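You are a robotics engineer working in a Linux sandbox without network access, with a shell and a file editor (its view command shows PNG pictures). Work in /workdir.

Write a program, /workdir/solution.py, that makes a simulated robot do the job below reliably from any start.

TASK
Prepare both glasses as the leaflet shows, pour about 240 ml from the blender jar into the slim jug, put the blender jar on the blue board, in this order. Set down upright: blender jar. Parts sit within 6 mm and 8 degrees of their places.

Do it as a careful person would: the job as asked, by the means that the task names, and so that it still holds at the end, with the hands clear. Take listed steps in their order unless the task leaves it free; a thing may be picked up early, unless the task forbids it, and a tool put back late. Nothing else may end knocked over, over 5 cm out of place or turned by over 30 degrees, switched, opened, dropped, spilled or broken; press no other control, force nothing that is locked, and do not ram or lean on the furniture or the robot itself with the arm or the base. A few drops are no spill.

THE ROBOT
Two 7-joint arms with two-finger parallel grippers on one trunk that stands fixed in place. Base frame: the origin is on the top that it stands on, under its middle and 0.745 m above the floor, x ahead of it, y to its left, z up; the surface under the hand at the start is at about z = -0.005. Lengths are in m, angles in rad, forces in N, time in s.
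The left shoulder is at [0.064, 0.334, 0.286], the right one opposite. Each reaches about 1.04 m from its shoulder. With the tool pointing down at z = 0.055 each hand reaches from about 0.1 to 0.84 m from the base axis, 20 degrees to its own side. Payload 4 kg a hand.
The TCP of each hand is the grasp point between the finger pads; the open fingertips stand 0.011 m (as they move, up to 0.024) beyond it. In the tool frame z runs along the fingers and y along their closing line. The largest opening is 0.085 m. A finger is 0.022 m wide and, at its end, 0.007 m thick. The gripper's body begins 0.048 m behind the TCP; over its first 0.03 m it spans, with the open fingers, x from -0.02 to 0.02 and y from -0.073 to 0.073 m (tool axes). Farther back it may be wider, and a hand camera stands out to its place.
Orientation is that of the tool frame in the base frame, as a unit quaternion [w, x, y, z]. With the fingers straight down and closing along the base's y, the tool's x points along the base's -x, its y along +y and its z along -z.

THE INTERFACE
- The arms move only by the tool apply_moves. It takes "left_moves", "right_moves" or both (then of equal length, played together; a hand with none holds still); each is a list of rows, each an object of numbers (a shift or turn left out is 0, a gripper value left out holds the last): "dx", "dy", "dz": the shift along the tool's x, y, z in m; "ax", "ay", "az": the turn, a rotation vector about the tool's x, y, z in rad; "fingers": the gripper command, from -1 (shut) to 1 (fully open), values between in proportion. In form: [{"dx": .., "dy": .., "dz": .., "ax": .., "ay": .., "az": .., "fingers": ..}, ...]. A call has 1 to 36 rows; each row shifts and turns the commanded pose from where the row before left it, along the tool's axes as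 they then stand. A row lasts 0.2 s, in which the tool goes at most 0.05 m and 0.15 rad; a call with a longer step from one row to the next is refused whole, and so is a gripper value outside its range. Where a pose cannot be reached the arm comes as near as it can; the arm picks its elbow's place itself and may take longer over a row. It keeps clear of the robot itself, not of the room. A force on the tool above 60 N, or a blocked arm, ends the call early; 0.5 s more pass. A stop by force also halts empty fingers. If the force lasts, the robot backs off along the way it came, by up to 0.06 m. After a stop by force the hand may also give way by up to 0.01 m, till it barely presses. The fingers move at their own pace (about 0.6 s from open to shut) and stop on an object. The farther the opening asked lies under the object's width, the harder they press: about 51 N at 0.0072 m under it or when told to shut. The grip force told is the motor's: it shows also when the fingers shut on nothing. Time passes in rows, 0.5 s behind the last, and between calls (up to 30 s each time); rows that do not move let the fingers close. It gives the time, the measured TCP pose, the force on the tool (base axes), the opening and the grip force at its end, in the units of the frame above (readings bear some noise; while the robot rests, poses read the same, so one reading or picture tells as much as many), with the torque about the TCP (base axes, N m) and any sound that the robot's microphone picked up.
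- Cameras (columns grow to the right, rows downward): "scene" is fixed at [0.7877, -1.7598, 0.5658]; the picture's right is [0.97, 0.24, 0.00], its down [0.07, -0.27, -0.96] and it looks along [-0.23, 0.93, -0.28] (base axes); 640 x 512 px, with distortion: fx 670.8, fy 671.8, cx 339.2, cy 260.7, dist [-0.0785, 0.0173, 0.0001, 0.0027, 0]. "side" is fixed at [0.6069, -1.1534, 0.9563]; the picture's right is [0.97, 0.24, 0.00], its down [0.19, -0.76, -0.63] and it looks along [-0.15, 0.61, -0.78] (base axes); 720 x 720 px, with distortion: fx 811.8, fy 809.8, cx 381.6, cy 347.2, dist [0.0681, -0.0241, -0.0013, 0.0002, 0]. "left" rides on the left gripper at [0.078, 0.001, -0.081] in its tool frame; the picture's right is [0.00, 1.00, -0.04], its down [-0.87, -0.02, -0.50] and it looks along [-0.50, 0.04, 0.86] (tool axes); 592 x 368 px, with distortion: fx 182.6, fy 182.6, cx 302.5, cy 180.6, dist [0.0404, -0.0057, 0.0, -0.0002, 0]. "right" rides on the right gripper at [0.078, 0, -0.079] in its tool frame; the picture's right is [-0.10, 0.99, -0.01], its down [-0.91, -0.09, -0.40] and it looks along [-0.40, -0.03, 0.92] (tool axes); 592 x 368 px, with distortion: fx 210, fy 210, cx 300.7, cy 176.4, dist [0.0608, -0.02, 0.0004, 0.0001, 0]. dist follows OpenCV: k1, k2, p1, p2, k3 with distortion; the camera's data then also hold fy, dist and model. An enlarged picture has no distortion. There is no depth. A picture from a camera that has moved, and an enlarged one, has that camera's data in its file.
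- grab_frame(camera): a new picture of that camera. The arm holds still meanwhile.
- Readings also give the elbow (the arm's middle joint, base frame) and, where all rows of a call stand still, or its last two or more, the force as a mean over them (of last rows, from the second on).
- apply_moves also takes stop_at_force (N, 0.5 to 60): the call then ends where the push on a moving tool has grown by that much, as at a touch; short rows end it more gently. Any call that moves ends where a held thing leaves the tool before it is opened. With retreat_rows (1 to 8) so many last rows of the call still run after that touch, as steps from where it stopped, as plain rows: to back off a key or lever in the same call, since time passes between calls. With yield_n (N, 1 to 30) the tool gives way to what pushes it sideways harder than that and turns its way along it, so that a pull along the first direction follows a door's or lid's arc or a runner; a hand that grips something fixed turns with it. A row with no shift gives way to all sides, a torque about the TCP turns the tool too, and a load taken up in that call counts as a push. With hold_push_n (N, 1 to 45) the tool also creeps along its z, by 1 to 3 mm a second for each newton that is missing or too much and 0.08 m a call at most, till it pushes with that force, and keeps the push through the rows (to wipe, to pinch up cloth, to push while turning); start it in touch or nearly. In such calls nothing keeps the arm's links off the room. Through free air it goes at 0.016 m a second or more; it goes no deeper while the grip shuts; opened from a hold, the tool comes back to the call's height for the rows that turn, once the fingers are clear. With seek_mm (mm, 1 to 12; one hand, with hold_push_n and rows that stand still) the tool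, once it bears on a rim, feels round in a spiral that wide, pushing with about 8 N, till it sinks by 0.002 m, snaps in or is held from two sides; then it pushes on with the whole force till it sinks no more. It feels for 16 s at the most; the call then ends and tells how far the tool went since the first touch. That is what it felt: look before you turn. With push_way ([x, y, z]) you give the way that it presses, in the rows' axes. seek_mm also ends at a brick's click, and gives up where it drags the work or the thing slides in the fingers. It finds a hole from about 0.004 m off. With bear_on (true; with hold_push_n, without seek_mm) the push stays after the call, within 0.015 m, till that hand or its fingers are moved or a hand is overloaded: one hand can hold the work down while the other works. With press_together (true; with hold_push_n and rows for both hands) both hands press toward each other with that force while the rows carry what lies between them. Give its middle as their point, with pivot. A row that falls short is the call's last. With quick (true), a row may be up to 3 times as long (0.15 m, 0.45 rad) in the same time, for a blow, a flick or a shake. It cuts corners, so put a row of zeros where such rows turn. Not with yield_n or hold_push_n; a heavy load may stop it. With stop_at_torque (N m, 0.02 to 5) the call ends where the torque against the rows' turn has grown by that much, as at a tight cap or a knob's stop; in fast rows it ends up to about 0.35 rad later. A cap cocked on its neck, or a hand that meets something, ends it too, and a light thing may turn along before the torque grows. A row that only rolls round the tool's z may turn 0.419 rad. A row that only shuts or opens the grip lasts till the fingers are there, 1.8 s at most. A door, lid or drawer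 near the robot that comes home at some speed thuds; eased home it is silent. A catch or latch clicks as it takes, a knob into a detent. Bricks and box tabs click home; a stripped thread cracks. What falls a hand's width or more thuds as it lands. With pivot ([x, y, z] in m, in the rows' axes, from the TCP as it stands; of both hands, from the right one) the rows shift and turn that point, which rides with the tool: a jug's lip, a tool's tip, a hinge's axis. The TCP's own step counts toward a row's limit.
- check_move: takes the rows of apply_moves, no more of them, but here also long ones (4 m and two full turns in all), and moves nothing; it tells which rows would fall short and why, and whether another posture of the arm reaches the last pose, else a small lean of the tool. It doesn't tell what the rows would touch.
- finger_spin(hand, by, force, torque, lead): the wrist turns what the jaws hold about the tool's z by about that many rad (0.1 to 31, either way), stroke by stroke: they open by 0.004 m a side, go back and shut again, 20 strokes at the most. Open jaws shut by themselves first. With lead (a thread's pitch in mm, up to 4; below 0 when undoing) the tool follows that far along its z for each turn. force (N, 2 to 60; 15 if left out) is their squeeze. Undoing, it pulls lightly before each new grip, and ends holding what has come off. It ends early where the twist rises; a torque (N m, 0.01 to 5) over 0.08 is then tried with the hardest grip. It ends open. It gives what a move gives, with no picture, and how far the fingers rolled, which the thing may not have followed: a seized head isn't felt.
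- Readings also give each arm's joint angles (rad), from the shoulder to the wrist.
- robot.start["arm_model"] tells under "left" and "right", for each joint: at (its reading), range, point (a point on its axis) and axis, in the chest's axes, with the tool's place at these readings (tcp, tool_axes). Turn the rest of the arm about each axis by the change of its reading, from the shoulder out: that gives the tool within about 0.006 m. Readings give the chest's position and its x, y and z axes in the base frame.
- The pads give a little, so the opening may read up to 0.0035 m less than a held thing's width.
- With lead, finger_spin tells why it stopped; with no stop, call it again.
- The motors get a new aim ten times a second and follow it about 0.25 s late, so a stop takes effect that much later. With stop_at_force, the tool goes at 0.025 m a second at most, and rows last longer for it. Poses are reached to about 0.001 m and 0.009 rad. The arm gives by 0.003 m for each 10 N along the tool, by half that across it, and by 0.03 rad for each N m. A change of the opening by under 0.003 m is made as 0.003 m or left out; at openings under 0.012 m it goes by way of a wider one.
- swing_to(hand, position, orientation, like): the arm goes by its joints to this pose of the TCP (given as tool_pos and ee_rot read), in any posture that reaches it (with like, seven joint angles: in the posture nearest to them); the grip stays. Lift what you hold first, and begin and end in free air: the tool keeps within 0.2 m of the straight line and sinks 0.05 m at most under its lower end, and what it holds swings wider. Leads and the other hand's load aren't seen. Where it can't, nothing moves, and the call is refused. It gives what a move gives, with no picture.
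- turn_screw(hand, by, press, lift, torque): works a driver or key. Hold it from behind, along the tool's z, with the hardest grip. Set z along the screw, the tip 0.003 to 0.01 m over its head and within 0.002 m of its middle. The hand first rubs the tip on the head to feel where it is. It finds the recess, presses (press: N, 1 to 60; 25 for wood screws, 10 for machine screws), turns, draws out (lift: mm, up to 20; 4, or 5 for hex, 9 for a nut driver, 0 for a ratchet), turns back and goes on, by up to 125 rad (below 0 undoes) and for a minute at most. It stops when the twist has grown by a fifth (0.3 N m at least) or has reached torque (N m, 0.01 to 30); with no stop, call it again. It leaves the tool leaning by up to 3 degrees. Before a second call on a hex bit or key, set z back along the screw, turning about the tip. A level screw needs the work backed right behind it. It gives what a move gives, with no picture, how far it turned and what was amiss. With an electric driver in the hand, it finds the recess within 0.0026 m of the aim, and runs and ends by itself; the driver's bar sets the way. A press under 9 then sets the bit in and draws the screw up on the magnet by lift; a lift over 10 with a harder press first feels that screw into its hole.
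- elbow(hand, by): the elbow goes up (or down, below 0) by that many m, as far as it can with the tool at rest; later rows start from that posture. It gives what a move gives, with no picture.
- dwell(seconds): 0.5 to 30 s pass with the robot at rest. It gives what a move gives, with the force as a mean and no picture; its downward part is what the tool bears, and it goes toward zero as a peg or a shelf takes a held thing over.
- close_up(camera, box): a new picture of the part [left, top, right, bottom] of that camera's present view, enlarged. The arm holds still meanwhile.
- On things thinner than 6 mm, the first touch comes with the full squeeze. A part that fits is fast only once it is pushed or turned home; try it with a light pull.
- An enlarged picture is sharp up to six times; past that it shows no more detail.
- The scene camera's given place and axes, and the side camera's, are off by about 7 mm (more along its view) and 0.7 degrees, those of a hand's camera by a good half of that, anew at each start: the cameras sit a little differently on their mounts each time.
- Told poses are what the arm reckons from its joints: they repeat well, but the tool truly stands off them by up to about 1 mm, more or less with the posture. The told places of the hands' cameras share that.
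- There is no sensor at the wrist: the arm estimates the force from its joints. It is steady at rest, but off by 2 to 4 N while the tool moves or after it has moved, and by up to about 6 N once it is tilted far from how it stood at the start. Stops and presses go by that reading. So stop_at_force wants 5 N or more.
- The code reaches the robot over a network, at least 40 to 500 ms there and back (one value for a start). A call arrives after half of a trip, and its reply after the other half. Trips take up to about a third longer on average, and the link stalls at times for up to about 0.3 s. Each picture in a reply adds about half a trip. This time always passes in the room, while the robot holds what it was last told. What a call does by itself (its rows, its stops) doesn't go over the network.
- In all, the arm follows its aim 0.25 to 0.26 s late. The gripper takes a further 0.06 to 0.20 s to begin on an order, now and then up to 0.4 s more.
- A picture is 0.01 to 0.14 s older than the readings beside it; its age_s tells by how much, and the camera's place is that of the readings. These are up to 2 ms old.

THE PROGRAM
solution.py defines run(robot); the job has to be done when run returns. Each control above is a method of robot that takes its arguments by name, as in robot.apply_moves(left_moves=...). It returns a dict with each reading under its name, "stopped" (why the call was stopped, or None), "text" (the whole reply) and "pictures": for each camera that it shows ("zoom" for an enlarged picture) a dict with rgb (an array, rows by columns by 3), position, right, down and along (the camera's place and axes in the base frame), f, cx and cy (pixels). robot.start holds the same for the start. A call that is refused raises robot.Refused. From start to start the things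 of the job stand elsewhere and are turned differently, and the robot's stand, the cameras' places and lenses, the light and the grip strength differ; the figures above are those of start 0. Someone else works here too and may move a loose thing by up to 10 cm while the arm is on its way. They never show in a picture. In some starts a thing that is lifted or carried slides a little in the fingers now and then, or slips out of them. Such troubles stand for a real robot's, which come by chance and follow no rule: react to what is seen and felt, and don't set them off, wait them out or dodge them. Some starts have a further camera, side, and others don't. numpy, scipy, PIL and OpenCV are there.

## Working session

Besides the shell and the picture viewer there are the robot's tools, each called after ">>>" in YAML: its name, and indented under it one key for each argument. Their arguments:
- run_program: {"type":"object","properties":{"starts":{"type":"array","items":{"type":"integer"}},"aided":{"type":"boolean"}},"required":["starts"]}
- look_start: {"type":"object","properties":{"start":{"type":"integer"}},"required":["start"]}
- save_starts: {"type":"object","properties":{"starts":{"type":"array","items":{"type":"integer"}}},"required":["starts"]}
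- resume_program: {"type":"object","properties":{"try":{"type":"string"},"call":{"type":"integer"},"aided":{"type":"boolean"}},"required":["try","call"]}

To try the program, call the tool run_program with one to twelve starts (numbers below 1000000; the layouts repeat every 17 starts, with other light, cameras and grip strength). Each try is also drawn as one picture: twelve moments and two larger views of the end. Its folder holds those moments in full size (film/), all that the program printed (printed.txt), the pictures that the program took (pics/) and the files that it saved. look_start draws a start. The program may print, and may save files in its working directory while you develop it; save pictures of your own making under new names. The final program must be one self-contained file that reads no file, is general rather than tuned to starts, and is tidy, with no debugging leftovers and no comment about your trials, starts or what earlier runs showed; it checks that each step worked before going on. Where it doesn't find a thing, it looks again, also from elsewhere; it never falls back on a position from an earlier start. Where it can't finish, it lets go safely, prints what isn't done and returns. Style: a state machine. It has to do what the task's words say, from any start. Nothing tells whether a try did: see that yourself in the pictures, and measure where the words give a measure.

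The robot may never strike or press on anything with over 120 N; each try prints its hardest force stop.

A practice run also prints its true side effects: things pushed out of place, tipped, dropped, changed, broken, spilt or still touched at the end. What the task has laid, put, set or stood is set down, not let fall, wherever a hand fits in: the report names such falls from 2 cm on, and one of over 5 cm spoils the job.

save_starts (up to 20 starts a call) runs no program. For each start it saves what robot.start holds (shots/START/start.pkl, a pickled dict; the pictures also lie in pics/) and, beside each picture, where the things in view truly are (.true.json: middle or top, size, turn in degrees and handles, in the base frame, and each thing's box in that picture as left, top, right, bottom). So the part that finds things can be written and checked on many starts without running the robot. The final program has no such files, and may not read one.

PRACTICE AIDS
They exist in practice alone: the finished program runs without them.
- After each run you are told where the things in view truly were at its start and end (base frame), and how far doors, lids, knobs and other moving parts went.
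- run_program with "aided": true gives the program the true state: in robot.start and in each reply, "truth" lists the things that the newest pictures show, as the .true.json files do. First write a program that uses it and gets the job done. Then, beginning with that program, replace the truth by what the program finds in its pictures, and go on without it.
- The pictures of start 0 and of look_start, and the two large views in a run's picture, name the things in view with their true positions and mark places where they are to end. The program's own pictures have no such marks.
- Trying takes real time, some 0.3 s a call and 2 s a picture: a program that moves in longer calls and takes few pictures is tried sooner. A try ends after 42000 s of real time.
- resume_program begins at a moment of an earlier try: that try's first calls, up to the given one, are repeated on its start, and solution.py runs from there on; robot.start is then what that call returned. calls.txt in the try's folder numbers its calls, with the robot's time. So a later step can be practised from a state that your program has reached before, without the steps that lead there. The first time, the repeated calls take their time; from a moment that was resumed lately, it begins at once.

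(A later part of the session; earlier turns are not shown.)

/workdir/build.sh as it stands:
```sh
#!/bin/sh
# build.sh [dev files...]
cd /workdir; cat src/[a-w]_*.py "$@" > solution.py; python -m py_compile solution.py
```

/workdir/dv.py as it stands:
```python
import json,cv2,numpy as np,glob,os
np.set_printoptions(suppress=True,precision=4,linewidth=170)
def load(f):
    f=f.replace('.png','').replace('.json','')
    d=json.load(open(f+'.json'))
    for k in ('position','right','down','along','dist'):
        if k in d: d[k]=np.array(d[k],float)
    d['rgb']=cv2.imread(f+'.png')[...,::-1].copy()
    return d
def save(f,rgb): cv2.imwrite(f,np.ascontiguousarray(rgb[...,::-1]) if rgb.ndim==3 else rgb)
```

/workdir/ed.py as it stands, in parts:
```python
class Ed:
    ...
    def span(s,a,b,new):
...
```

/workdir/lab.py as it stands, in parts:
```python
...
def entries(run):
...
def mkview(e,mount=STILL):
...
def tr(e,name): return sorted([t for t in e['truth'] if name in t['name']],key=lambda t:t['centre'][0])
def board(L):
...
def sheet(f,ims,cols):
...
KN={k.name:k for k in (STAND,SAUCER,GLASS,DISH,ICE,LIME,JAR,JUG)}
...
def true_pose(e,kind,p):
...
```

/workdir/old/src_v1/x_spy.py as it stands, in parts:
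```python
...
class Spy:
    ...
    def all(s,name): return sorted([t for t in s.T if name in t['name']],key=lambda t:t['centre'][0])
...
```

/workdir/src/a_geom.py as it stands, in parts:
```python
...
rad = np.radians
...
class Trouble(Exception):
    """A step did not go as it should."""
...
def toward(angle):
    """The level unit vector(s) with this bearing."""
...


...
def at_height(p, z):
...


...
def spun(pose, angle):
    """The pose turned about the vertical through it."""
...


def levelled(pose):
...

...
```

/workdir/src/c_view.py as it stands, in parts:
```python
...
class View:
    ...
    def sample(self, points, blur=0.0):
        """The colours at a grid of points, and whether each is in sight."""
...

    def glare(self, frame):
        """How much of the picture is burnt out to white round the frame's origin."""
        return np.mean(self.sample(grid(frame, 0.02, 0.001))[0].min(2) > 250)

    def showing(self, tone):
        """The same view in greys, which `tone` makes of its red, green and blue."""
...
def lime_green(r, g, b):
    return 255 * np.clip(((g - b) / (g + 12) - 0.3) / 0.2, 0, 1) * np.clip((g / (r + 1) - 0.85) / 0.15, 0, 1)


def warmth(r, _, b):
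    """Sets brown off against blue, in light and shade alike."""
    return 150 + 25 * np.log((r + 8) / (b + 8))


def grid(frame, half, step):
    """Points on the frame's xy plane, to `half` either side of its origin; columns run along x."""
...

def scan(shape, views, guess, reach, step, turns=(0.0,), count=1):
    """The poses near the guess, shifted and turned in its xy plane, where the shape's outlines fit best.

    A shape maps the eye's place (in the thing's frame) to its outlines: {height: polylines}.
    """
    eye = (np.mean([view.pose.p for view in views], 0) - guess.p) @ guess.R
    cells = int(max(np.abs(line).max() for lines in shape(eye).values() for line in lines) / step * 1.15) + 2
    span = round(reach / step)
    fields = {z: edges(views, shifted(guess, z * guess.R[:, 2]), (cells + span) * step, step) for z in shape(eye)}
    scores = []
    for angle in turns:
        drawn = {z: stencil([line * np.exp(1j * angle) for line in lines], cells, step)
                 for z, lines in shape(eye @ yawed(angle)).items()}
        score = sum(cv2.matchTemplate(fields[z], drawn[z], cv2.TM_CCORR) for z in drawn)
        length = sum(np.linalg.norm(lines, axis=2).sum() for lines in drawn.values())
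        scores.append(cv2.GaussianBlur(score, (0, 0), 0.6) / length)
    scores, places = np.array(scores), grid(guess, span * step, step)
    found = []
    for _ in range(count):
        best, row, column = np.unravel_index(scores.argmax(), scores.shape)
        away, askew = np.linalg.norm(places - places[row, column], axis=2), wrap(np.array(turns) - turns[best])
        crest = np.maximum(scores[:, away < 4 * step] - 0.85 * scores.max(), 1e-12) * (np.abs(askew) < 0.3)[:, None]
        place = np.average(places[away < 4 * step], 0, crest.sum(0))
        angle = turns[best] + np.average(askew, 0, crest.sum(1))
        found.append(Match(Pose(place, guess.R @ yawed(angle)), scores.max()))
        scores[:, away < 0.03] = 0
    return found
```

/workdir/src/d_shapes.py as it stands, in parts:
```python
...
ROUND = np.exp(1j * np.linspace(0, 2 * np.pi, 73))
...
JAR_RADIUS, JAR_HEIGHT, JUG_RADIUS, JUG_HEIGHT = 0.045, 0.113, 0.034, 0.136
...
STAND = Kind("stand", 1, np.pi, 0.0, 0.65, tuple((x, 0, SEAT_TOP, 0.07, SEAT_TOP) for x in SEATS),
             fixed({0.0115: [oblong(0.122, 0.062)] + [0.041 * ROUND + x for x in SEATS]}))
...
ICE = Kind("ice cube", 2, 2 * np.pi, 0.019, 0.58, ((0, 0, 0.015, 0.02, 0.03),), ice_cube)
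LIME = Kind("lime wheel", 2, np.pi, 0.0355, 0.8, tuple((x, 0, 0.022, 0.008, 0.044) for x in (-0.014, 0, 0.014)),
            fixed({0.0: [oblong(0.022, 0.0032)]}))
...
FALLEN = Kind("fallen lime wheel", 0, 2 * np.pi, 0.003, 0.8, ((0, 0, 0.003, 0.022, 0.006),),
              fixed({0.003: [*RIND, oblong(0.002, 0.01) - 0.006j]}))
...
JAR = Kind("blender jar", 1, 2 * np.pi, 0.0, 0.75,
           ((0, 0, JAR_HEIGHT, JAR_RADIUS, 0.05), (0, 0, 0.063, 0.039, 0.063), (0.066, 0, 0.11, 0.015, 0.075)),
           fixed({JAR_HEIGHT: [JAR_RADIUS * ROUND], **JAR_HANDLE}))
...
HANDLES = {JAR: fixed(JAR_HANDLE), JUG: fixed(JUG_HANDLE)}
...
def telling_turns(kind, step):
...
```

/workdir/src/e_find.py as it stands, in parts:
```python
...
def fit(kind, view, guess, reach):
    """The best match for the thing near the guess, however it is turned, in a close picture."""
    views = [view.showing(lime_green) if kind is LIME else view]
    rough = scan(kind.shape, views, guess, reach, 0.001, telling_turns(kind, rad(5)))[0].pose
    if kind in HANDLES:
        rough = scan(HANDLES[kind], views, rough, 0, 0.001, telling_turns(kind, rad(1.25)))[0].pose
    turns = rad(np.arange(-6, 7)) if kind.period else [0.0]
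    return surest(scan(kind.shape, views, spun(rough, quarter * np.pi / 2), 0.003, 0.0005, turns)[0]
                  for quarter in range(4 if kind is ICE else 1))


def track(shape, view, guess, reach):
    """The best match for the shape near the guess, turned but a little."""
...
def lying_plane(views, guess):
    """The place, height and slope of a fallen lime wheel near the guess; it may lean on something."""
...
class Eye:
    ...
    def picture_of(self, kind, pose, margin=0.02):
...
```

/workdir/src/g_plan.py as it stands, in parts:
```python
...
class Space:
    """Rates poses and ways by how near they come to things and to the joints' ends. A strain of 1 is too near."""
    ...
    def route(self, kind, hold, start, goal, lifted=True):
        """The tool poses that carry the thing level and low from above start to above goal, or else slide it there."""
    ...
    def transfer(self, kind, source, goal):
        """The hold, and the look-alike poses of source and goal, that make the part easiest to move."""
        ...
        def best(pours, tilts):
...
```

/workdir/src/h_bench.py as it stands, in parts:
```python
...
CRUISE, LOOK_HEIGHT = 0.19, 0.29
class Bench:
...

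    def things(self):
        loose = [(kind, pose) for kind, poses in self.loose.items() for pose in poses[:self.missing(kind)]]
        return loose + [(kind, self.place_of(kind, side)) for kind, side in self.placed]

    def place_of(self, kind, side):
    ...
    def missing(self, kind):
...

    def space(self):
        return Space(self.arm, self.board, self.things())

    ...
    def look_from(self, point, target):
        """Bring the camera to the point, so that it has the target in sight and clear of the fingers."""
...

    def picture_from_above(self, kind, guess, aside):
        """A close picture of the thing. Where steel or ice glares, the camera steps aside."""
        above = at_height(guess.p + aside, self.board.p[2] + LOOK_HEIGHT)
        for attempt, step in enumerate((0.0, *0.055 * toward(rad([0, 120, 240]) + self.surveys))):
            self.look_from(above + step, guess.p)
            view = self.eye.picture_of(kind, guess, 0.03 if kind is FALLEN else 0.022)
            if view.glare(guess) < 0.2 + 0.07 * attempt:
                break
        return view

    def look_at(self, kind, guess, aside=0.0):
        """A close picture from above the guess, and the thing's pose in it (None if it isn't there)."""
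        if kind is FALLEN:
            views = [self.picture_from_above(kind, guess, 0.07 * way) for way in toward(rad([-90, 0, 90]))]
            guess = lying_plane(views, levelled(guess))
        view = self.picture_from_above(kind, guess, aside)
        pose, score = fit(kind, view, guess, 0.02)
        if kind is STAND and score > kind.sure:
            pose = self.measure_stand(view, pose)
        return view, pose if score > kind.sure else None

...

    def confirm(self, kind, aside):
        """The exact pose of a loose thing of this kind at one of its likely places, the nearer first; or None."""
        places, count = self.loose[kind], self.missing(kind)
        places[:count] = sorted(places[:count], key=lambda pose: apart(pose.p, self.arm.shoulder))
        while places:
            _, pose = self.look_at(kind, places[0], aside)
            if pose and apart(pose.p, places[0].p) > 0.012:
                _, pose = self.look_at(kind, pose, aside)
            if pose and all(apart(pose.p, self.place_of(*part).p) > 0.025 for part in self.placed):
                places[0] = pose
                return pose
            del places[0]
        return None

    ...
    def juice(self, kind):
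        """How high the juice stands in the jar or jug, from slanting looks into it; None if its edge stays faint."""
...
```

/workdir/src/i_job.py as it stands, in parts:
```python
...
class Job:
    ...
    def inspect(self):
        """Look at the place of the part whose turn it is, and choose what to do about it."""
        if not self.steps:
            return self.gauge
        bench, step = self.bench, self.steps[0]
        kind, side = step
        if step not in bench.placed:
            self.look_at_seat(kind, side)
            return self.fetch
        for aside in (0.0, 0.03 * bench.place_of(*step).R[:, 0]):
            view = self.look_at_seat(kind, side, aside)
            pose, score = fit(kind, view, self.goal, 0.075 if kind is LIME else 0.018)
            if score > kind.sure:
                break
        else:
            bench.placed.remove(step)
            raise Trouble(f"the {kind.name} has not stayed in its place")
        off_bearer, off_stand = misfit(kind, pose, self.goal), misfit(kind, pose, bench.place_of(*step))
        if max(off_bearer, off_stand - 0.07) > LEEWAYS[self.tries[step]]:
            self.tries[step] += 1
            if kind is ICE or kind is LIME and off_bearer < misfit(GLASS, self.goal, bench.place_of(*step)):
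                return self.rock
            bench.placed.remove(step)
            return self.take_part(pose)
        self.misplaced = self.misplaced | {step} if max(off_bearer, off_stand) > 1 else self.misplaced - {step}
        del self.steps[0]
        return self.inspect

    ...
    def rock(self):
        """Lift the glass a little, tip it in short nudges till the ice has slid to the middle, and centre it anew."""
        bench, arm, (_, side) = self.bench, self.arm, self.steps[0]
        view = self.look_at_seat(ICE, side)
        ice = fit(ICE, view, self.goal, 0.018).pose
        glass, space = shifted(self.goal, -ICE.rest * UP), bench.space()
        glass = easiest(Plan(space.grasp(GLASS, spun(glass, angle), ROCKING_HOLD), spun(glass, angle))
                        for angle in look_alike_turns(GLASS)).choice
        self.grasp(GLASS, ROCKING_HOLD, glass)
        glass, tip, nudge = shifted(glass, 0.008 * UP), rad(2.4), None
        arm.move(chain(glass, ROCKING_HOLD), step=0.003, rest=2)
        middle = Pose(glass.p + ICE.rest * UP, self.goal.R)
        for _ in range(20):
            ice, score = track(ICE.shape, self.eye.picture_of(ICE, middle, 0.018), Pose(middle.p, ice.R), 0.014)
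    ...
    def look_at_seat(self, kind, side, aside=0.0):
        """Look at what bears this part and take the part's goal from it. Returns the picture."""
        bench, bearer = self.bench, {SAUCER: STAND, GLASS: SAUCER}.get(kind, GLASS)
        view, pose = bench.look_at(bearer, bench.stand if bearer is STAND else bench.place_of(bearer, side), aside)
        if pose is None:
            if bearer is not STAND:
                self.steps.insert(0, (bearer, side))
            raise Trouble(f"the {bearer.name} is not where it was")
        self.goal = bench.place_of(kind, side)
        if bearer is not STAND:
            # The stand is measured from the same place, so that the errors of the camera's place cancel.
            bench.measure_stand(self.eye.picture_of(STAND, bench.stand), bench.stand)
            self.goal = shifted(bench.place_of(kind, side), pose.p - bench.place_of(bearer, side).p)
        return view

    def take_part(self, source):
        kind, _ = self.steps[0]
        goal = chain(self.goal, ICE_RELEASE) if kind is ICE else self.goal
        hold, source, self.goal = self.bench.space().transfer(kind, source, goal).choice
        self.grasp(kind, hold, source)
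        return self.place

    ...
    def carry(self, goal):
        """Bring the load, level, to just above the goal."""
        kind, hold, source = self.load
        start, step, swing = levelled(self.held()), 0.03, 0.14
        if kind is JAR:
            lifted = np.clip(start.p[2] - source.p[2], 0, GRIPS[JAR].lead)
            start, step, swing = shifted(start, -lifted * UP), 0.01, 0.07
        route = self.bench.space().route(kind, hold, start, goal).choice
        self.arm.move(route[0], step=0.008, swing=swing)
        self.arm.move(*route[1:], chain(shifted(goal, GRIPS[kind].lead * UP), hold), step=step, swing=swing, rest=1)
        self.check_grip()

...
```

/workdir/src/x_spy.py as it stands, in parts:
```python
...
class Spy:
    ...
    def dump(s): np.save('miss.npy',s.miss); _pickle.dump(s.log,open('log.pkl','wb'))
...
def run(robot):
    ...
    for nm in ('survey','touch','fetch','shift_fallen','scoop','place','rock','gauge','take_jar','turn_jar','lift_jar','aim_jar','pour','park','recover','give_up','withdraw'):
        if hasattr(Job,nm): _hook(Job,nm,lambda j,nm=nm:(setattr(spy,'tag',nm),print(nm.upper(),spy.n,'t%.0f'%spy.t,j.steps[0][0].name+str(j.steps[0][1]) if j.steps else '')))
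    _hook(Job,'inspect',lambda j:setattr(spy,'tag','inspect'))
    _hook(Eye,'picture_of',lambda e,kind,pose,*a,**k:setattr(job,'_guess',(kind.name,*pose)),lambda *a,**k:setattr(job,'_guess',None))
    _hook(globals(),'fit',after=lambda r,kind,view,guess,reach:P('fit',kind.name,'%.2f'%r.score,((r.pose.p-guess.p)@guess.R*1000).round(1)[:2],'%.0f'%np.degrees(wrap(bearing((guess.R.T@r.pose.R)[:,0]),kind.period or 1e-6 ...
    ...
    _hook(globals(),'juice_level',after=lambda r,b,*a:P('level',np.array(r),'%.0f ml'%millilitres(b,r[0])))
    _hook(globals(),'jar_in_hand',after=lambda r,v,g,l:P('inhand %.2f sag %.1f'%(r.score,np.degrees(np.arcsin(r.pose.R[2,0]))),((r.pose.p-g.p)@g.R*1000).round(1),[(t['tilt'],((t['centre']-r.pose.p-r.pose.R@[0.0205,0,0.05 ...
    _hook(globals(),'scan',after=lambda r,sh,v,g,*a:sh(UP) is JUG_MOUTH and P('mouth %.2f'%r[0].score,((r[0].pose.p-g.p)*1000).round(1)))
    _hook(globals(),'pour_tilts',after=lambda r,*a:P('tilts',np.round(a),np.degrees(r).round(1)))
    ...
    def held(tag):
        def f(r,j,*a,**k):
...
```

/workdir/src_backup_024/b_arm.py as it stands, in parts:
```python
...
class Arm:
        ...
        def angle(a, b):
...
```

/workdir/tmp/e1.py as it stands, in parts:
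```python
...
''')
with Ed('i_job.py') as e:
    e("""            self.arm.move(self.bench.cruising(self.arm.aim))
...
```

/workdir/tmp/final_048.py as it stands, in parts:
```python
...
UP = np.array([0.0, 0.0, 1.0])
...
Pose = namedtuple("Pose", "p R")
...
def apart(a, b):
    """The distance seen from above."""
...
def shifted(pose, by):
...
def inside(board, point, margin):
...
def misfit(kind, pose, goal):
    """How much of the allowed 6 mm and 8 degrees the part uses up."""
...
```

View /workdir/tmp/pick.png

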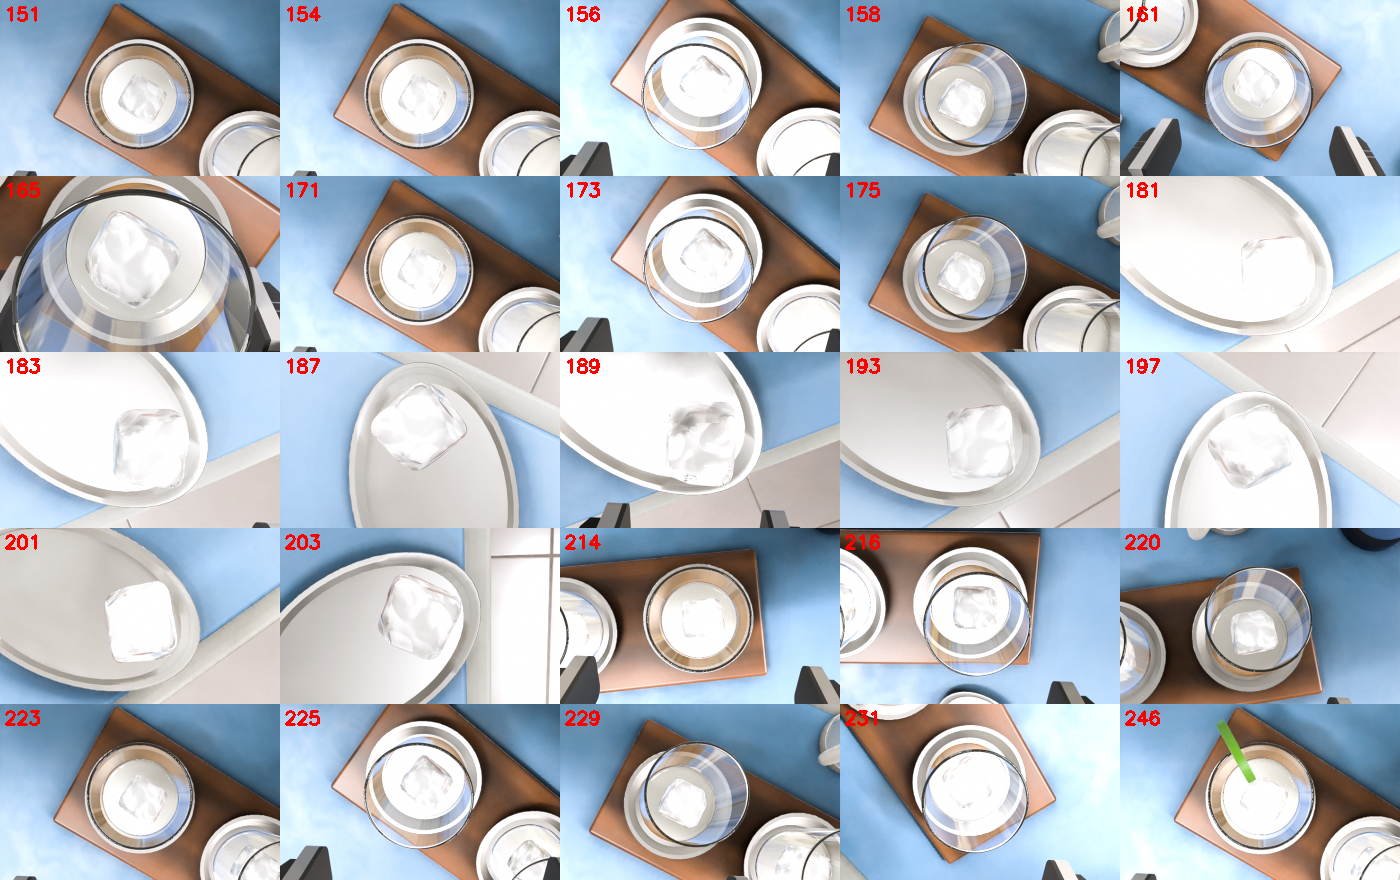

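```bash
cd /workdir && cat > /tmp/e.py <<'EOF'
from ed import Ed
with Ed('c_view.py') as e:
    e('''    def glare(self, frame):
        """How much of the picture is burnt out to white round the frame's origin."""
        return np.mean(self.sample(grid(frame, 0.02, 0.001))[0].min(2) > 250)
''','''    def glare(self, points):
        """The share of these points at which the picture is burnt out to white."""
        return np.mean(self.sample(points[None])[0].min(2) > 250)
''')
    e('''    return 255 * np.clip(((g - b) / (g + 12) - 0.3) / 0.2, 0, 1) * np.clip((g / (r + 1) - 0.85) / 0.15, 0, 1)
''','''    """Sets lime off against the rest, also against the yellow juice."""
    greener = np.clip((g / (r + 1) - 0.85) / 0.15, 0, 1) * np.clip((245 - r) / 20, 0, 1)
    return 255 * greener * np.clip(((g - b) / (g + 12) - 0.3) / 0.2, 0, 1)
''')
    e('turns=(0.0,), count=1):','turns=(0.0,), count=1, gap=0.03):')
    e('''    """The poses near the guess, shifted and turned in its xy plane, where the shape's outlines fit best.
''','''    """The poses, a gap apart and shifted and turned in the guess's xy plane, where the shape's outlines fit best.
''')
    e('scores[:, away < 0.03] = 0','scores[:, away < gap] = 0')
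with Ed('e_find.py') as e:
    e('''    rough = scan(kind.shape, views, guess, reach, 0.001, telling_turns(kind, rad(5)))[0].pose
    if kind in HANDLES:
        rough = scan(HANDLES[kind], views, rough, 0, 0.001, telling_turns(kind, rad(1.25)))[0].pose
''','''    rough = scan(kind.shape, views, guess, reach, 0.001, telling_turns(kind, rad(5)), count=3, gap=0.004)
    if kind in HANDLES:
        rough = scan(HANDLES[kind], views, rough[0].pose, 0, 0.001, telling_turns(kind, rad(1.25)))
''')
    e('''spun(rough, quarter * np.pi / 2), 0.003, 0.0005, turns)[0]
                  for quarter in range(4 if kind is ICE else 1))''','''spun(match.pose, quarter * np.pi / 2), 0.003, 0.0005, turns)[0]
                  for match, quarter in product(rough, range(4 if kind is ICE else 1)))''')
with Ed('h_bench.py') as e:
    e.span('    def picture_from_above(','        pose, score = fit(kind, view, guess, 0.02)','''    def picture_from_above(self, kind, guess, aside, for_ice=False):
        """A close picture of the thing. Ice is lost on glaring steel, so for ice the camera steps out of the glare."""
        above = at_height(guess.p + aside, self.board.p[2] + LOOK_HEIGHT)
        for attempt, step in enumerate((0.0, *0.055 * toward(rad([180, 0, 90, 270]) + self.surveys)), 1):
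            self.look_from(above + step, guess.p)
            view = self.eye.picture_of(kind, guess, 0.03 if kind is FALLEN else 0.022)
            if not for_ice or view.glare(guess.p + 0.027 * toward(np.angle(ROUND))) < 0.08 * attempt:
                break
        return view

    def look_at(self, kind, guess, aside=0.0, for_ice=False):
        """A close picture from above the guess, and the thing's pose in it (None if it isn't there)."""
        if kind is FALLEN:
            views = [self.picture_from_above(kind, guess, 0.07 * way) for way in toward(rad([-90, 0, 90]))]
            guess = lying_plane(views, levelled(guess))
        # An upright lime wheel shows its outline only edge-on.
        view = self.picture_from_above(kind, guess, 0.0 if kind is LIME else aside, for_ice or kind is ICE)
''')
    e('''    def things(self):
        loose = [(kind, pose) for kind, poses in self.loose.items() for pose in poses[:self.missing(kind)]]
        return loose + [(kind, self.place_of(kind, side)) for kind, side in self.placed]
''','''    def things(self, without=()):
        loose = [(kind, pose) for kind, poses in self.loose.items() for pose in poses[:self.missing(kind)]]
        return loose + [(kind, self.place_of(kind, side)) for kind, side in self.placed.difference(without)]
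''')
    e('''    def space(self):
        return Space(self.arm, self.board, self.things())''','''    def space(self, without=()):
        """The room to move in, with these placed parts left out."""
        return Space(self.arm, self.board, self.things(without))''')
with Ed('i_job.py') as e:
    e('''                return self.rock
            bench.placed.remove(step)
''','''                return self.rock
''')
    e('''        view, pose = bench.look_at(bearer, bench.stand if bearer is STAND else bench.place_of(bearer, side), aside)
''','''        guess = bench.stand if bearer is STAND else bench.place_of(bearer, side)
        view, pose = bench.look_at(bearer, guess, aside, for_ice=kind is ICE)
''')
    e('self.bench.space().transfer(','self.bench.space(without=self.steps[:1]).transfer(')
    e('route = self.bench.space().route(kind, hold, start, goal)','route = self.bench.space(without=self.steps[:1]).route(kind, hold, start, goal)')
EOF
cat ed.py; PYTHONPATH=. python /tmp/e.py; sed -n 56,82p src/h_bench.py
```

```text
class Ed:
    def __init__(s,p): s.p='/workdir/src/'+p; s.s=open(s.p).read()
    def __enter__(s): return s
    def __exit__(s,t,*a):
        if t is None: open(s.p,'w').write(s.s)
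    def __call__(s,a,b,cnt=1):
        assert s.s.count(a)==cnt,(a,s.s.count(a)); s.s=s.s.replace(a,b)
    def span(s,a,b,new):
        i=s.s.index(a); j=s.s.index(b,i) if b else len(s.s); s.s=s.s[:i]+new+s.s[j:]
        self.arm.raise_elbow()

    def picture_from_above(self, kind, guess, aside, for_ice=False):
        """A close picture of the thing. Ice is lost on glaring steel, so for ice the camera steps out of the glare."""
        above = at_height(guess.p + aside, self.board.p[2] + LOOK_HEIGHT)
        for attempt, step in enumerate((0.0, *0.055 * toward(rad([180, 0, 90, 270]) + self.surveys)), 1):
            self.look_from(above + step, guess.p)
            view = self.eye.picture_of(kind, guess, 0.03 if kind is FALLEN else 0.022)
            if not for_ice or view.glare(guess.p + 0.027 * toward(np.angle(ROUND))) < 0.08 * attempt:
                break
        return view

    def look_at(self, kind, guess, aside=0.0, for_ice=False):
        """A close picture from above the guess, and the thing's pose in it (None if it isn't there)."""
        if kind is FALLEN:
            views = [self.picture_from_above(kind, guess, 0.07 * way) for way in toward(rad([-90, 0, 90]))]
            guess = lying_plane(views, levelled(guess))
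        # An upright lime wheel shows its outline only edge-on.
        view = self.picture_from_above(kind, guess, 0.0 if kind is LIME else aside, for_ice or kind is ICE)
        pose, score = fit(kind, view, guess, 0.02)
        if kind is STAND and score > kind.sure:
            pose = self.measure_stand(view, pose)
        return view, pose if score > kind.sure else None

    def measure_stand(self, view, guess):
        return self.note_stand(track(STAND_EDGE, view.showing(warmth), guess, 0.025).pose)
```

```bash
cd /workdir && cat > t61.py <<'EOF'
from lab import *
import importlib.util
sp=importlib.util.spec_from_file_location('old','tmp/final_048.py'); O=importlib.util.module_from_spec(sp); sp.loader.exec_module(O)
OK={k.name:k for k in (O.STAND,O.SAUCER,O.GLASS,O.ICE,O.LIME,O.FALLEN)}
R=[]
for run in sys.argv[2:]:
    for e in entries(run):
        g=e.get('guess')
        if not g or g[0] not in ('saucer','glass','ice cube','lime wheel'): continue
        guess=Pose(*g[1:]); v=mkview(e,Pose(*e['mount'])); jobs=[(KN[g[0]],guess,0.02 if e['pos'][2]>0.17 else 0.004)]
        if g[0]=='glass' and e['tag']=='inspect': jobs+=[(ICE,shifted(guess,0.019*UP),0.018)]
        for kind,q,reach in jobs:
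            t=true_pose(e,kind,q.p); there=np.linalg.norm(t.p-q.p)<reach+0.003
            if not there and apart(t.p,q.p)<0.035: continue
            row=[run[5:],e['n'],kind.name,there,v.glare(q.p+0.027*toward(np.angle(ROUND)))]
            for m in (O.fit(OK[kind.name],v,q,reach),fit(kind,v,q,reach)): row+=[m.score,misfit(kind,m.pose,t)]
            R.append(row)
pickle.dump(R,open(sys.argv[1],'wb'))
EOF
export OMP_NUM_THREADS=1; (timeout 560 python t61.py tmp/a.pkl runs/049_* runs/047_* & timeout 560 python t61.py tmp/b.pkl runs/046_start21[24789] runs/046_start220 runs/041_start20[59]; wait); python - <<'EOF'
import pickle,numpy as np
R=sum((pickle.load(open('tmp/%s.pkl'%k,'rb')) for k in 'ab'),[])
for k,sure in (('saucer',.6),('glass',.75),('ice cube',.58),('lime wheel',.8)):
    T=np.array([r[4:] for r in R if r[2]==k and r[3] and (k!='ice cube' or r[4]<0.3)]); F=np.array([r[4:] for r in R if r[2]==k and not r[3]]).reshape(-1,5)
    for n,c in (('old',1),('new',3)): print(k,n,len(T),'missed',(T[:,c]<sure).sum(),'wrong',((T[:,c]>sure)&(T[:,c+1]>1)).sum(),'median err %.2f'%np.median(T[:,c+1]),'false',len(F),np.sort(F[:,c])[::-1][:4].round(2))
for r in R:
    if r[3] and (r[8]>r[6]+0.25 or r[7]<r[5]-0.1): print(r[:3],np.round(r[4:],2))
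EOF
```

```text
saucer old 127 missed 0 wrong 0 median err 0.16 false 2 [0.09 0.02]
saucer new 127 missed 0 wrong 0 median err 0.16 false 2 [0.09 0.02]
glass old 315 missed 2 wrong 0 median err 0.17 false 0 []
glass new 315 missed 0 wrong 0 median err 0.17 false 0 []
ice cube old 262 missed 6 wrong 2 median err 0.17 false 30 [0.39 0.36 0.3  0.3 ]
ice cube new 262 missed 4 wrong 3 median err 0.17 false 30 [0.42 0.39 0.33 0.33]
lime wheel old 65 missed 1 wrong 1 median err 0.24 false 23 [0.84 0.74 0.58 0.52]
lime wheel new 65 missed 1 wrong 2 median err 0.27 false 23 [0.86 0.76 0.58 0.52]
['049_start301', 135, 'ice cube'] [ 0.05  0.52  3.03  0.58 10.84]
['049_start301', 171, 'ice cube'] [ 0.59  0.39  2.55  0.41 21.49]
['049_start301', 246, 'ice cube'] [ 0.64  0.34  9.61  0.34 22.43]
['049_start301', 289, 'ice cube'] [ 0.53  0.35  2.51  0.38 21.77]
['049_start301', 342, 'ice cube'] [ 0.63  0.34  9.89  0.35 22.35]
['049_start301', 346, 'ice cube'] [ 0.    0.42 13.24  0.44 21.79]
['049_start301', 630, 'ice cube'] [ 0.51  0.47  2.39  0.54 22.27]
['047_start215', 141, 'lime wheel'] [0.   1.51 0.4  1.54 1.03]
['046_start214', 144, 'lime wheel'] [0.   1.46 0.25 1.51 0.75]
['046_start218', 230, 'lime wheel'] [0.   1.1  0.35 1.21 0.74]
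['046_start218', 262, 'lime wheel'] [0.   1.52 0.42 1.55 0.95]
```

```bash
cd /workdir && cat > t62.py <<'EOF'
from lab import *
L={e['n']:e for e in entries('runs/049_start301')}; ims=[]
for n in (129,133,135,139,346,865,234):
    if n not in L: continue
    e=L[n]; v=mkview(e,Pose(*e['mount'])); g=Pose(*e['guess'][1:]); ims.append(cv2.resize(v.rgb,(350,220)))
    if n in(865,234):
        s=v.showing(lime_green).rgb; ims.append(cv2.resize(s,(350,220))); print(n,np.percentile(v.rgb[s[...,0]>20],[10,50,90],axis=0).tolist(),np.percentile(s[...,0][s[...,0]>5],[10,50,90]))
sheet('tmp/pick.png',ims,4)
EOF
python t62.py; awk '($1+0>=127 && $1+0<=141)' runs/049_start301/printed.txt | tr -s ' ' | cut -c1-110
```

```text
865 [[128.0, 123.0, 74.0], [145.0, 140.0, 87.0], [165.0, 160.0, 103.0]] [ 8.969  36.243  74.1281]
234 [[87.0, 140.0, 31.0], [129.0, 192.0, 72.0], [152.0, 219.0, 113.0]] [124.2069 255.     255.    ]
 127 track stand 0.83 [0.3 0.6] -0.0 true[-1.1 -0.3 0.8] y-0 t0
 129 glare 0.73
 131 glare 0.45
 135 glare 0.44
 137 glare 0.37
 137 fit ice cube 0.91 [-0.1 7.2] -1 true[0. 1.8 0.8] y1 t0
 137 strain 1.16
 139 fit ice cube 0.86 [0.2 0.7] 1 true[-0.2 1.2 0.8] y-0 t0
 141 grasp b-4 s0 f1 w 0.0333 34.0 F [-0.1 0.1 1.7] true[0. 0.1 0.6] y0 t0 j3 -0.2
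```

View /workdir/tmp/pick.png

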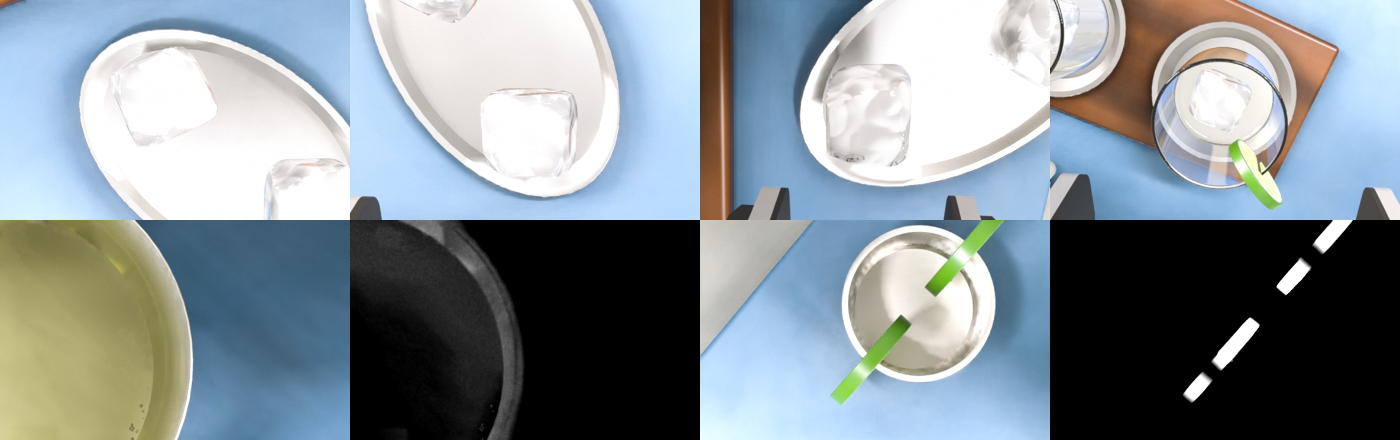

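```bash
cd /workdir && cat > /tmp/e.py <<'EOF'
from ed import Ed
with Ed('c_view.py') as e:
    e.span('    """Sets lime off against the rest','\n\ndef warmth','''    """Sets lime off against the rest, also against the olive shades of the juice."""
    green = np.clip(((g - b) / (g + 12) - 0.3) / 0.2, 0, 1) * np.clip((g / (r + 1) - 0.85) / 0.15, 0, 1)
    return 255 * np.clip((green - 0.35) / 0.4, 0, 1)
''')
with Ed('e_find.py') as e:
    e('''    views = [view.showing(lime_green) if kind is LIME else view]
''','''    views, count = ([view.showing(lime_green)], 1) if kind is LIME else ([view], 3)
''')
    e('count=3, gap=0.004)','count, gap=0.004)')
EOF
PYTHONPATH=. python /tmp/e.py; cat > t63.py <<'EOF'
from lab import *
import importlib.util
sp=importlib.util.spec_from_file_location('old','tmp/final_048.py'); O=importlib.util.module_from_spec(sp); sp.loader.exec_module(O)
R=[];G=[]
for run in sorted(glob.glob('runs/04[145679]_*')+glob.glob('runs/027_*')):
    L=entries(run); sv=[]
    for e in L:
        g=e.get('guess')
        if e['kw'].get('camera')=='right' and 'box' not in e['kw'] and e['n']>4: sv.append(e)
        else:
            if len(sv)==8 and e['n']<400:
                V=[mkview(x,Pose(*e['mount'])) for x in sv]; b=board([e])
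                for t in tr(e,'lime'):
                    h=t['centre'][2]-b.p[2]
                    if h>0.05: continue
                    fr=shifted(b,(LIME.rest if h>0.025 else 0.003)*UP); o=[]
                    for f in (O.green_spots,green_spots):
                        M=sorted(f(V,fr,16),key=lambda m:-m.score*(1 if inside(b,m.pose.p,-0.03) else 0.2)); k=int(np.argmin([apart(m.pose.p,np.array(t['centre'])) for m in M]))
                        o+=[k,M[k].score,1000*apart(M[k].pose.p,np.array(t['centre']))]
                    G.append(o)
                    if h<0.025 or o[3]>max(o[0],1): print(run[5:],e['n'],'h%.3f'%h,np.round(o))
            sv=[]
        if not g or g[0]!='lime wheel': continue
        q=Pose(*g[1:]); v=mkview(e,Pose(*e['mount'])); high=e['pos'][2]>0.17; t=true_pose(e,LIME,q.p)
        if min(tr(e,'lime'),key=lambda x:np.linalg.norm(x['centre']-t.p))['tilt']>10: continue
        row=[np.linalg.norm(t.p-q.p)<0.025,high]
        for m in (O.fit(O.LIME,v,q,0.02 if high else 0.004),fit(LIME,v,q,0.02 if high else 0.004)): row+=[m.score,misfit(LIME,m.pose,t)]
        R.append(row)
R=np.array(R,float); G=np.array(G); print(len(G),G.min(0).round(),G.max(0).round())
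for high in (1,0):
  T=R[(R[:,0]==1)&(R[:,1]==high)]
  for c in (2,4): print(high,len(T),np.sort(T[:,c])[:4].round(2),np.percentile(T[:,c+1],[50,90,100]).round(2),np.sort(R[R[:,0]==0,c])[::-1][:4].round(2))
e=[e for e in entries('runs/049_start301') if e['n']==346][0]; v=mkview(e,Pose(*e['mount'])); t=true_pose(e,ICE,e['guess'][1]); print(track(ICE.shape,v,t,0.003).score,(t.p-e['guess'][1]).round(4))
EOF
python t63.py
```

```text
027_start10 22 h0.035 [  1. 234.  18.   2. 220.  18.]
027_start8 24 h0.038 [  2. 208.  16.   3. 193.  16.]
041_start204 207 h-0.002 [  0. 252.   4.   0. 247.   4.]
041_start204 237 h-0.002 [  0. 327.   2.   0. 334.   2.]
041_start204 261 h-0.002 [  0. 333.   3.   0. 334.   3.]
041_start204 287 h-0.002 [  0. 261.   2.   0. 257.   4.]
041_start204 317 h-0.002 [  0. 357.   2.   0. 363.   2.]
041_start204 341 h-0.002 [  0. 270.   4.   0. 265.   4.]
041_start204 367 h-0.002 [  0. 305.   2.   0. 305.   2.]
041_start204 397 h-0.002 [  0. 346.   3.   0. 350.   3.]
041_start209 24 h0.035 [  1. 410.   7.   2. 344.  14.]
044_start204 24 h-0.002 [  1. 171.   4.   1. 168.   4.]
045_start103 22 h0.003 [  1. 197.   8.   0. 395. 161.]
85 [  0. 171.   0.   0. 168.   0.] [  2. 952.  18.   3. 947. 161.]
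1 82 [0.   0.38 0.4  1.1 ] [ 0.15  0.38 11.23] [1.1  1.03 0.9  0.84]
1 82 [0.   0.34 0.41 0.76] [ 0.15  0.39 11.25] [1.1  1.06 0.92 0.75]
0 61 [0.   0.24 0.26 0.56] [0.55 0.85 5.19] [1.1  1.03 0.9  0.84]
0 61 [0.   0.24 0.27 0.6 ] [0.54 0.88 5.52] [1.1  1.06 0.92 0.75]
0.4459909 [ 0.0047 -0.0009  0.0198]
```

```bash
cd /workdir && cat > /tmp/e.py <<'EOF'
from ed import Ed
with Ed('c_view.py') as e:
    e.span('    """Sets lime off against the rest','\n\ndef warmth','''    return 255 * np.clip(((g - b) / (g + 12) - 0.3) / 0.2, 0, 1) * np.clip((g / (r + 1) - 0.85) / 0.15, 0, 1)
''')
with Ed('h_bench.py') as e:
    e('''            if pose and all(apart(pose.p, self.place_of(*part).p) > 0.025 for part in self.placed):
''','''            if pose and not self.mistaken(kind, pose.p):
''')
    e('''    def confirm(self, kind, aside):''','''    def mistaken(self, kind, point):
        """Whether what seems a loose thing at this point is a placed part, or the greenish sheen inside the jar."""
        return (any(apart(point, self.place_of(*part).p) < 0.025 for part in self.placed)
                or kind is LIME and any(apart(point, jar.p) < JAR_RADIUS + 0.015 for jar in self.loose[JAR][:1]))

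    def confirm(self, kind, aside):''')
with Ed('i_job.py') as e:
    e.span('        for aside in (0.0, 0.03 * bench.place_of(*step).R[:, 0]):','        off_bearer, off_stand =','''        pose = self.see_part(kind, side)
''')
    e('''        view = self.look_at_seat(ICE, side)
        ice = fit(ICE, view, self.goal, 0.018).pose
''','''        ice = self.see_part(ICE, side)
''')
    e('''    def take_part(self, source):''','''    def see_part(self, kind, side):
        """The pose of a placed part, from the first of several viewpoints that shows it well."""
        for aside in (0.0, 0.03, -0.03, 0.015, -0.015):
            view = self.look_at_seat(kind, side, aside * self.bench.place_of(kind, side).R[:, 0])
            seen = fit(kind, view, self.goal, 0.075 if kind is LIME else 0.018)
            if kind is ICE:
                # Unless its ridges clearly tell otherwise, the cube lies the way round that it was put in.
                as_put = track(ICE.shape, view, Pose(seen.pose.p, self.goal.R), 0.002)
                seen = as_put if as_put.score > max(seen.score - 0.06, ICE.sure) else seen
            if seen.score > kind.sure:
                return seen.pose
        self.bench.placed.discard((kind, side))
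        if self.steps[0] != (kind, side):
            self.steps.insert(0, (kind, side))
        raise Trouble(f"the {kind.name} has not stayed in its place")

    def take_part(self, source):''')
EOF
PYTHONPATH=. python /tmp/e.py; ./build.sh src/x_spy.py; awk 'length>120' src/[a-w]_*.py
```

```text
(no output)
```

>>> run_program:
  starts: [301,304,305]
  aided: true

```text
start 301: the program ran to its end; ended at 320 s after 125 calls; force stops 0; side effects: none; picture: runs/050_start301/film.png
truly, at the start (base frame, m): teak glass stand middle [0.466, -0.559, 0.017], turned -54.0 degrees; steel glass saucer middle [0.329, -0.613, 0.018], turned -71.0 degrees; juice glass middle [0.387, -0.371, 0.048], turned -174.0 degrees; big ice cube middle [0.382, -0.752, 0.028], turned 15.0 degrees; lime wheel middle [0.25, -0.375, 0.043], turned -139.0 degrees; steel glass saucer middle [0.216, -0.498, 0.018], turned 100.0 degrees; juice glass middle [0.557, -0.77, 0.048], turned 60.0 degrees; big ice cube middle [0.408, -0.683, 0.028], turned -49.0 degrees; lime wheel middle [0.294, -0.337, 0.043], turned -139.0 degrees; blender jar middle [0.67, -0.688, 0.065], turned -109.0 degrees; slim jug middle [0.599, -0.531, 0.077], turned 179.0 degrees; blue board middle [0.45, -0.586, 0.003], turned -49.0 degrees; basket middle [0.438, 0.057, 0.012], turned 131.0 degrees; small steel cup middle [0.272, -0.356, 0.028], turned -49.0 degrees
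truly, at the end (base frame, m): teak glass stand middle [0.466, -0.559, 0.017], turned -54.0 degrees; steel glass saucer middle [0.329, -0.613, 0.018], turned -71.0 degrees; juice glass middle [0.387, -0.371, 0.048], turned -174.0 degrees; big ice cube middle [0.382, -0.752, 0.028], turned 15.0 degrees; lime wheel middle [0.25, -0.375, 0.043], turned -139.0 degrees; steel glass saucer middle [0.216, -0.498, 0.018], turned 100.0 degrees; juice glass middle [0.557, -0.77, 0.048], turned 60.0 degrees; big ice cube middle [0.408, -0.683, 0.028], turned -49.0 degrees; lime wheel middle [0.294, -0.337, 0.043], turned -139.0 degrees; blender jar middle [0.67, -0.688, 0.065], turned -109.0 degrees; slim jug middle [0.599, -0.531, 0.077], turned 179.0 degrees; blue board middle [0.45, -0.586, 0.003], turned -49.0 degrees; oval ice dish middle [0.392, -0.717, 0.015], turned 73.0 degrees; small steel cup middle [0.272, -0.356, 0.028], turned -49.0 degrees; juice leaflet middle [0.675, -0.334, 0.129], turned -40.0 degrees; coffee filter leaflet middle [0.251, 0.403, 0.129], turned -49.0 degrees

start 304: the program ran to its end; ended at 307 s after 125 calls; force stops 0; side effects: none; picture: runs/050_start304/film.png
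truly, at the start (base frame, m): teak glass stand middle [0.499, -0.56, 0.01], turned -44.0 degrees; steel glass saucer middle [0.359, -0.611, 0.011], turned 178.0 degrees; juice glass middle [0.439, -0.374, 0.041], turned 61.0 degrees; big ice cube middle [0.471, -0.744, 0.021], turned -142.0 degrees; lime wheel middle [0.283, -0.373, 0.038], turned -135.0 degrees; steel glass saucer middle [0.244, -0.484, 0.011], turned -127.0 degrees; juice glass middle [0.595, -0.735, 0.041], turned -144.0 degrees; big ice cube middle [0.418, -0.698, 0.021], turned -54.0 degrees; lime wheel middle [0.323, -0.334, 0.038], turned -135.0 degrees; blender jar middle [0.731, -0.633, 0.059], turned 41.0 degrees; slim jug middle [0.638, -0.518, 0.07], turned 137.0 degrees; blue board middle [0.496, -0.57, -0.004], turned -45.0 degrees; small steel cup middle [0.303, -0.353, 0.022], turned -45.0 degrees; basket middle [0.44, 0.068, 0.005], turned 136.0 degrees; napkin middle [0.293, -0.084, 0.005], its own corners [[0.312, -0.135, -0.009], [0.219, -0.097, 0.013], [0.237, -0.097, 0.004], [0.387, -0.081, -0.009]], 29% lying open; juice leaflet middle [0.663, -0.28, 0.123], turned -48.0 degrees
truly, at the end (base frame, m): teak glass stand middle [0.499, -0.56, 0.01], turned -44.0 degrees; steel glass saucer middle [0.359, -0.611, 0.011], turned 178.0 degrees; juice glass middle [0.439, -0.374, 0.041], turned 61.0 degrees; big ice cube middle [0.471, -0.744, 0.021], turned -142.0 degrees; lime wheel middle [0.283, -0.373, 0.038], turned -135.0 degrees; steel glass saucer middle [0.244, -0.484, 0.011], turned -127.0 degrees; juice glass middle [0.595, -0.735, 0.041], turned -144.0 degrees; big ice cube middle [0.418, -0.698, 0.021], turned -54.0 degrees; lime wheel middle [0.323, -0.334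, 0.038], turned -135.0 degrees; blender jar middle [0.731, -0.633, 0.059], turned 41.0 degrees; slim jug middle [0.638, -0.518, 0.07], turned 137.0 degrees; blue board middle [0.496, -0.57, -0.004], turned -45.0 degrees; oval ice dish middle [0.45, -0.717, 0.008], turned 138.0 degrees; small steel cup middle [0.303, -0.353, 0.022], turned -45.0 degrees; juice leaflet middle [0.663, -0.28, 0.123], turned -48.0 degrees; coffee filter leaflet middle [0.224, 0.398, 0.123], turned -44.0 degrees
truly, parts that move: yellow sweet box right front ear turns from 90 (shut) to 0 (open) degrees: -0 at the start, -0 to -0 on the way, -0 at the end

start 305: the program ran to its end; ended at 309 s after 125 calls; force stops 0; side effects: none; picture: runs/050_start305/film.png
truly, at the start (base frame, m): teak glass stand middle [0.479, -0.588, 0.018], turned -46.0 degrees; steel glass saucer middle [0.317, -0.626, 0.019], turned -61.0 degrees; juice glass middle [0.397, -0.388, 0.049], turned 89.0 degrees; big ice cube middle [0.384, -0.744, 0.029], turned -103.0 degrees; lime wheel middle [0.251, -0.405, 0.044], turned -136.0 degrees; steel glass saucer middle [0.214, -0.534, 0.019], turned -78.0 degrees; juice glass middle [0.579, -0.806, 0.049], turned 140.0 degrees; big ice cube middle [0.437, -0.753, 0.029], turned -28.0 degrees; lime wheel middle [0.294, -0.363, 0.044], turned -136.0 degrees; blender jar middle [0.692, -0.683, 0.066], turned -109.0 degrees; slim jug middle [0.61, -0.545, 0.078], turned -176.0 degrees; blue board middle [0.464, -0.602, 0.004], turned -46.0 degrees; basket middle [0.438, 0.036, 0.013], turned 133.0 degrees; small steel cup middle [0.273, -0.384, 0.029], turned -46.0 degrees; napkin middle [0.285, -0.11, 0.013], its own corners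 [[0.302, -0.162, -0.002], [0.21, -0.119, 0.021], [0.228, -0.12, 0.012], [0.378, -0.111, -0.002]], 29% lying open
truly, at the end (base frame, m): teak glass stand middle [0.479, -0.588, 0.018], turned -46.0 degrees; steel glass saucer middle [0.317, -0.626, 0.019], turned -61.0 degrees; juice glass middle [0.397, -0.388, 0.049], turned 89.0 degrees; big ice cube middle [0.384, -0.744, 0.029], turned -103.0 degrees; lime wheel middle [0.251, -0.405, 0.044], turned -136.0 degrees; steel glass saucer middle [0.214, -0.534, 0.019], turned -78.0 degrees; juice glass middle [0.579, -0.806, 0.049], turned 140.0 degrees; big ice cube middle [0.437, -0.753, 0.029], turned -28.0 degrees; lime wheel middle [0.294, -0.363, 0.044], turned -136.0 degrees; blender jar middle [0.692, -0.683, 0.066], turned -109.0 degrees; slim jug middle [0.61, -0.545, 0.078], turned -176.0 degrees; blue board middle [0.464, -0.602, 0.004], turned -46.0 degrees; oval ice dish middle [0.414, -0.742, 0.016], turned -13.0 degrees; small steel cup middle [0.273, -0.384, 0.029], turned -46.0 degrees; juice leaflet middle [0.689, -0.38, 0.13], turned -47.0 degrees; coffee filter leaflet middle [0.236, 0.374, 0.13], turned -47.0 degrees
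```

```bash
cd /workdir && head -8 runs/050_start301/printed.txt | cut -c1-160
```

```text
SURVEY 1 t3 saucer0
   20 z0 0.0081 by 0.0011 [0.009]
   20 survey stand:0 blender jar:1 saucer:1 saucer:2 ice dish:1 glass:1 glass:0 slim jug:1 lime wheel:4 lime wheel:7 ice cube:8 ice cube:9
TOUCH 20 t44 saucer0
touch: run.<locals>.<lambda>() got an unexpected keyword argument 'gap'
RECOVER 24 t65 saucer0
SURVEY 26 t74 saucer0
   45 z0 0.0083 by 0.0013 [0.009]
```

```bash
cd /workdir && sed -i "s/'scan',after=lambda r,sh,v,g,\*a:/'scan',after=lambda r,sh,v,g,*a,**k:/" src/x_spy.py && grep -c 'sh,v,g,\*a,\*\*k' src/x_spy.py && ./build.sh src/x_spy.py
```

```text
1
```

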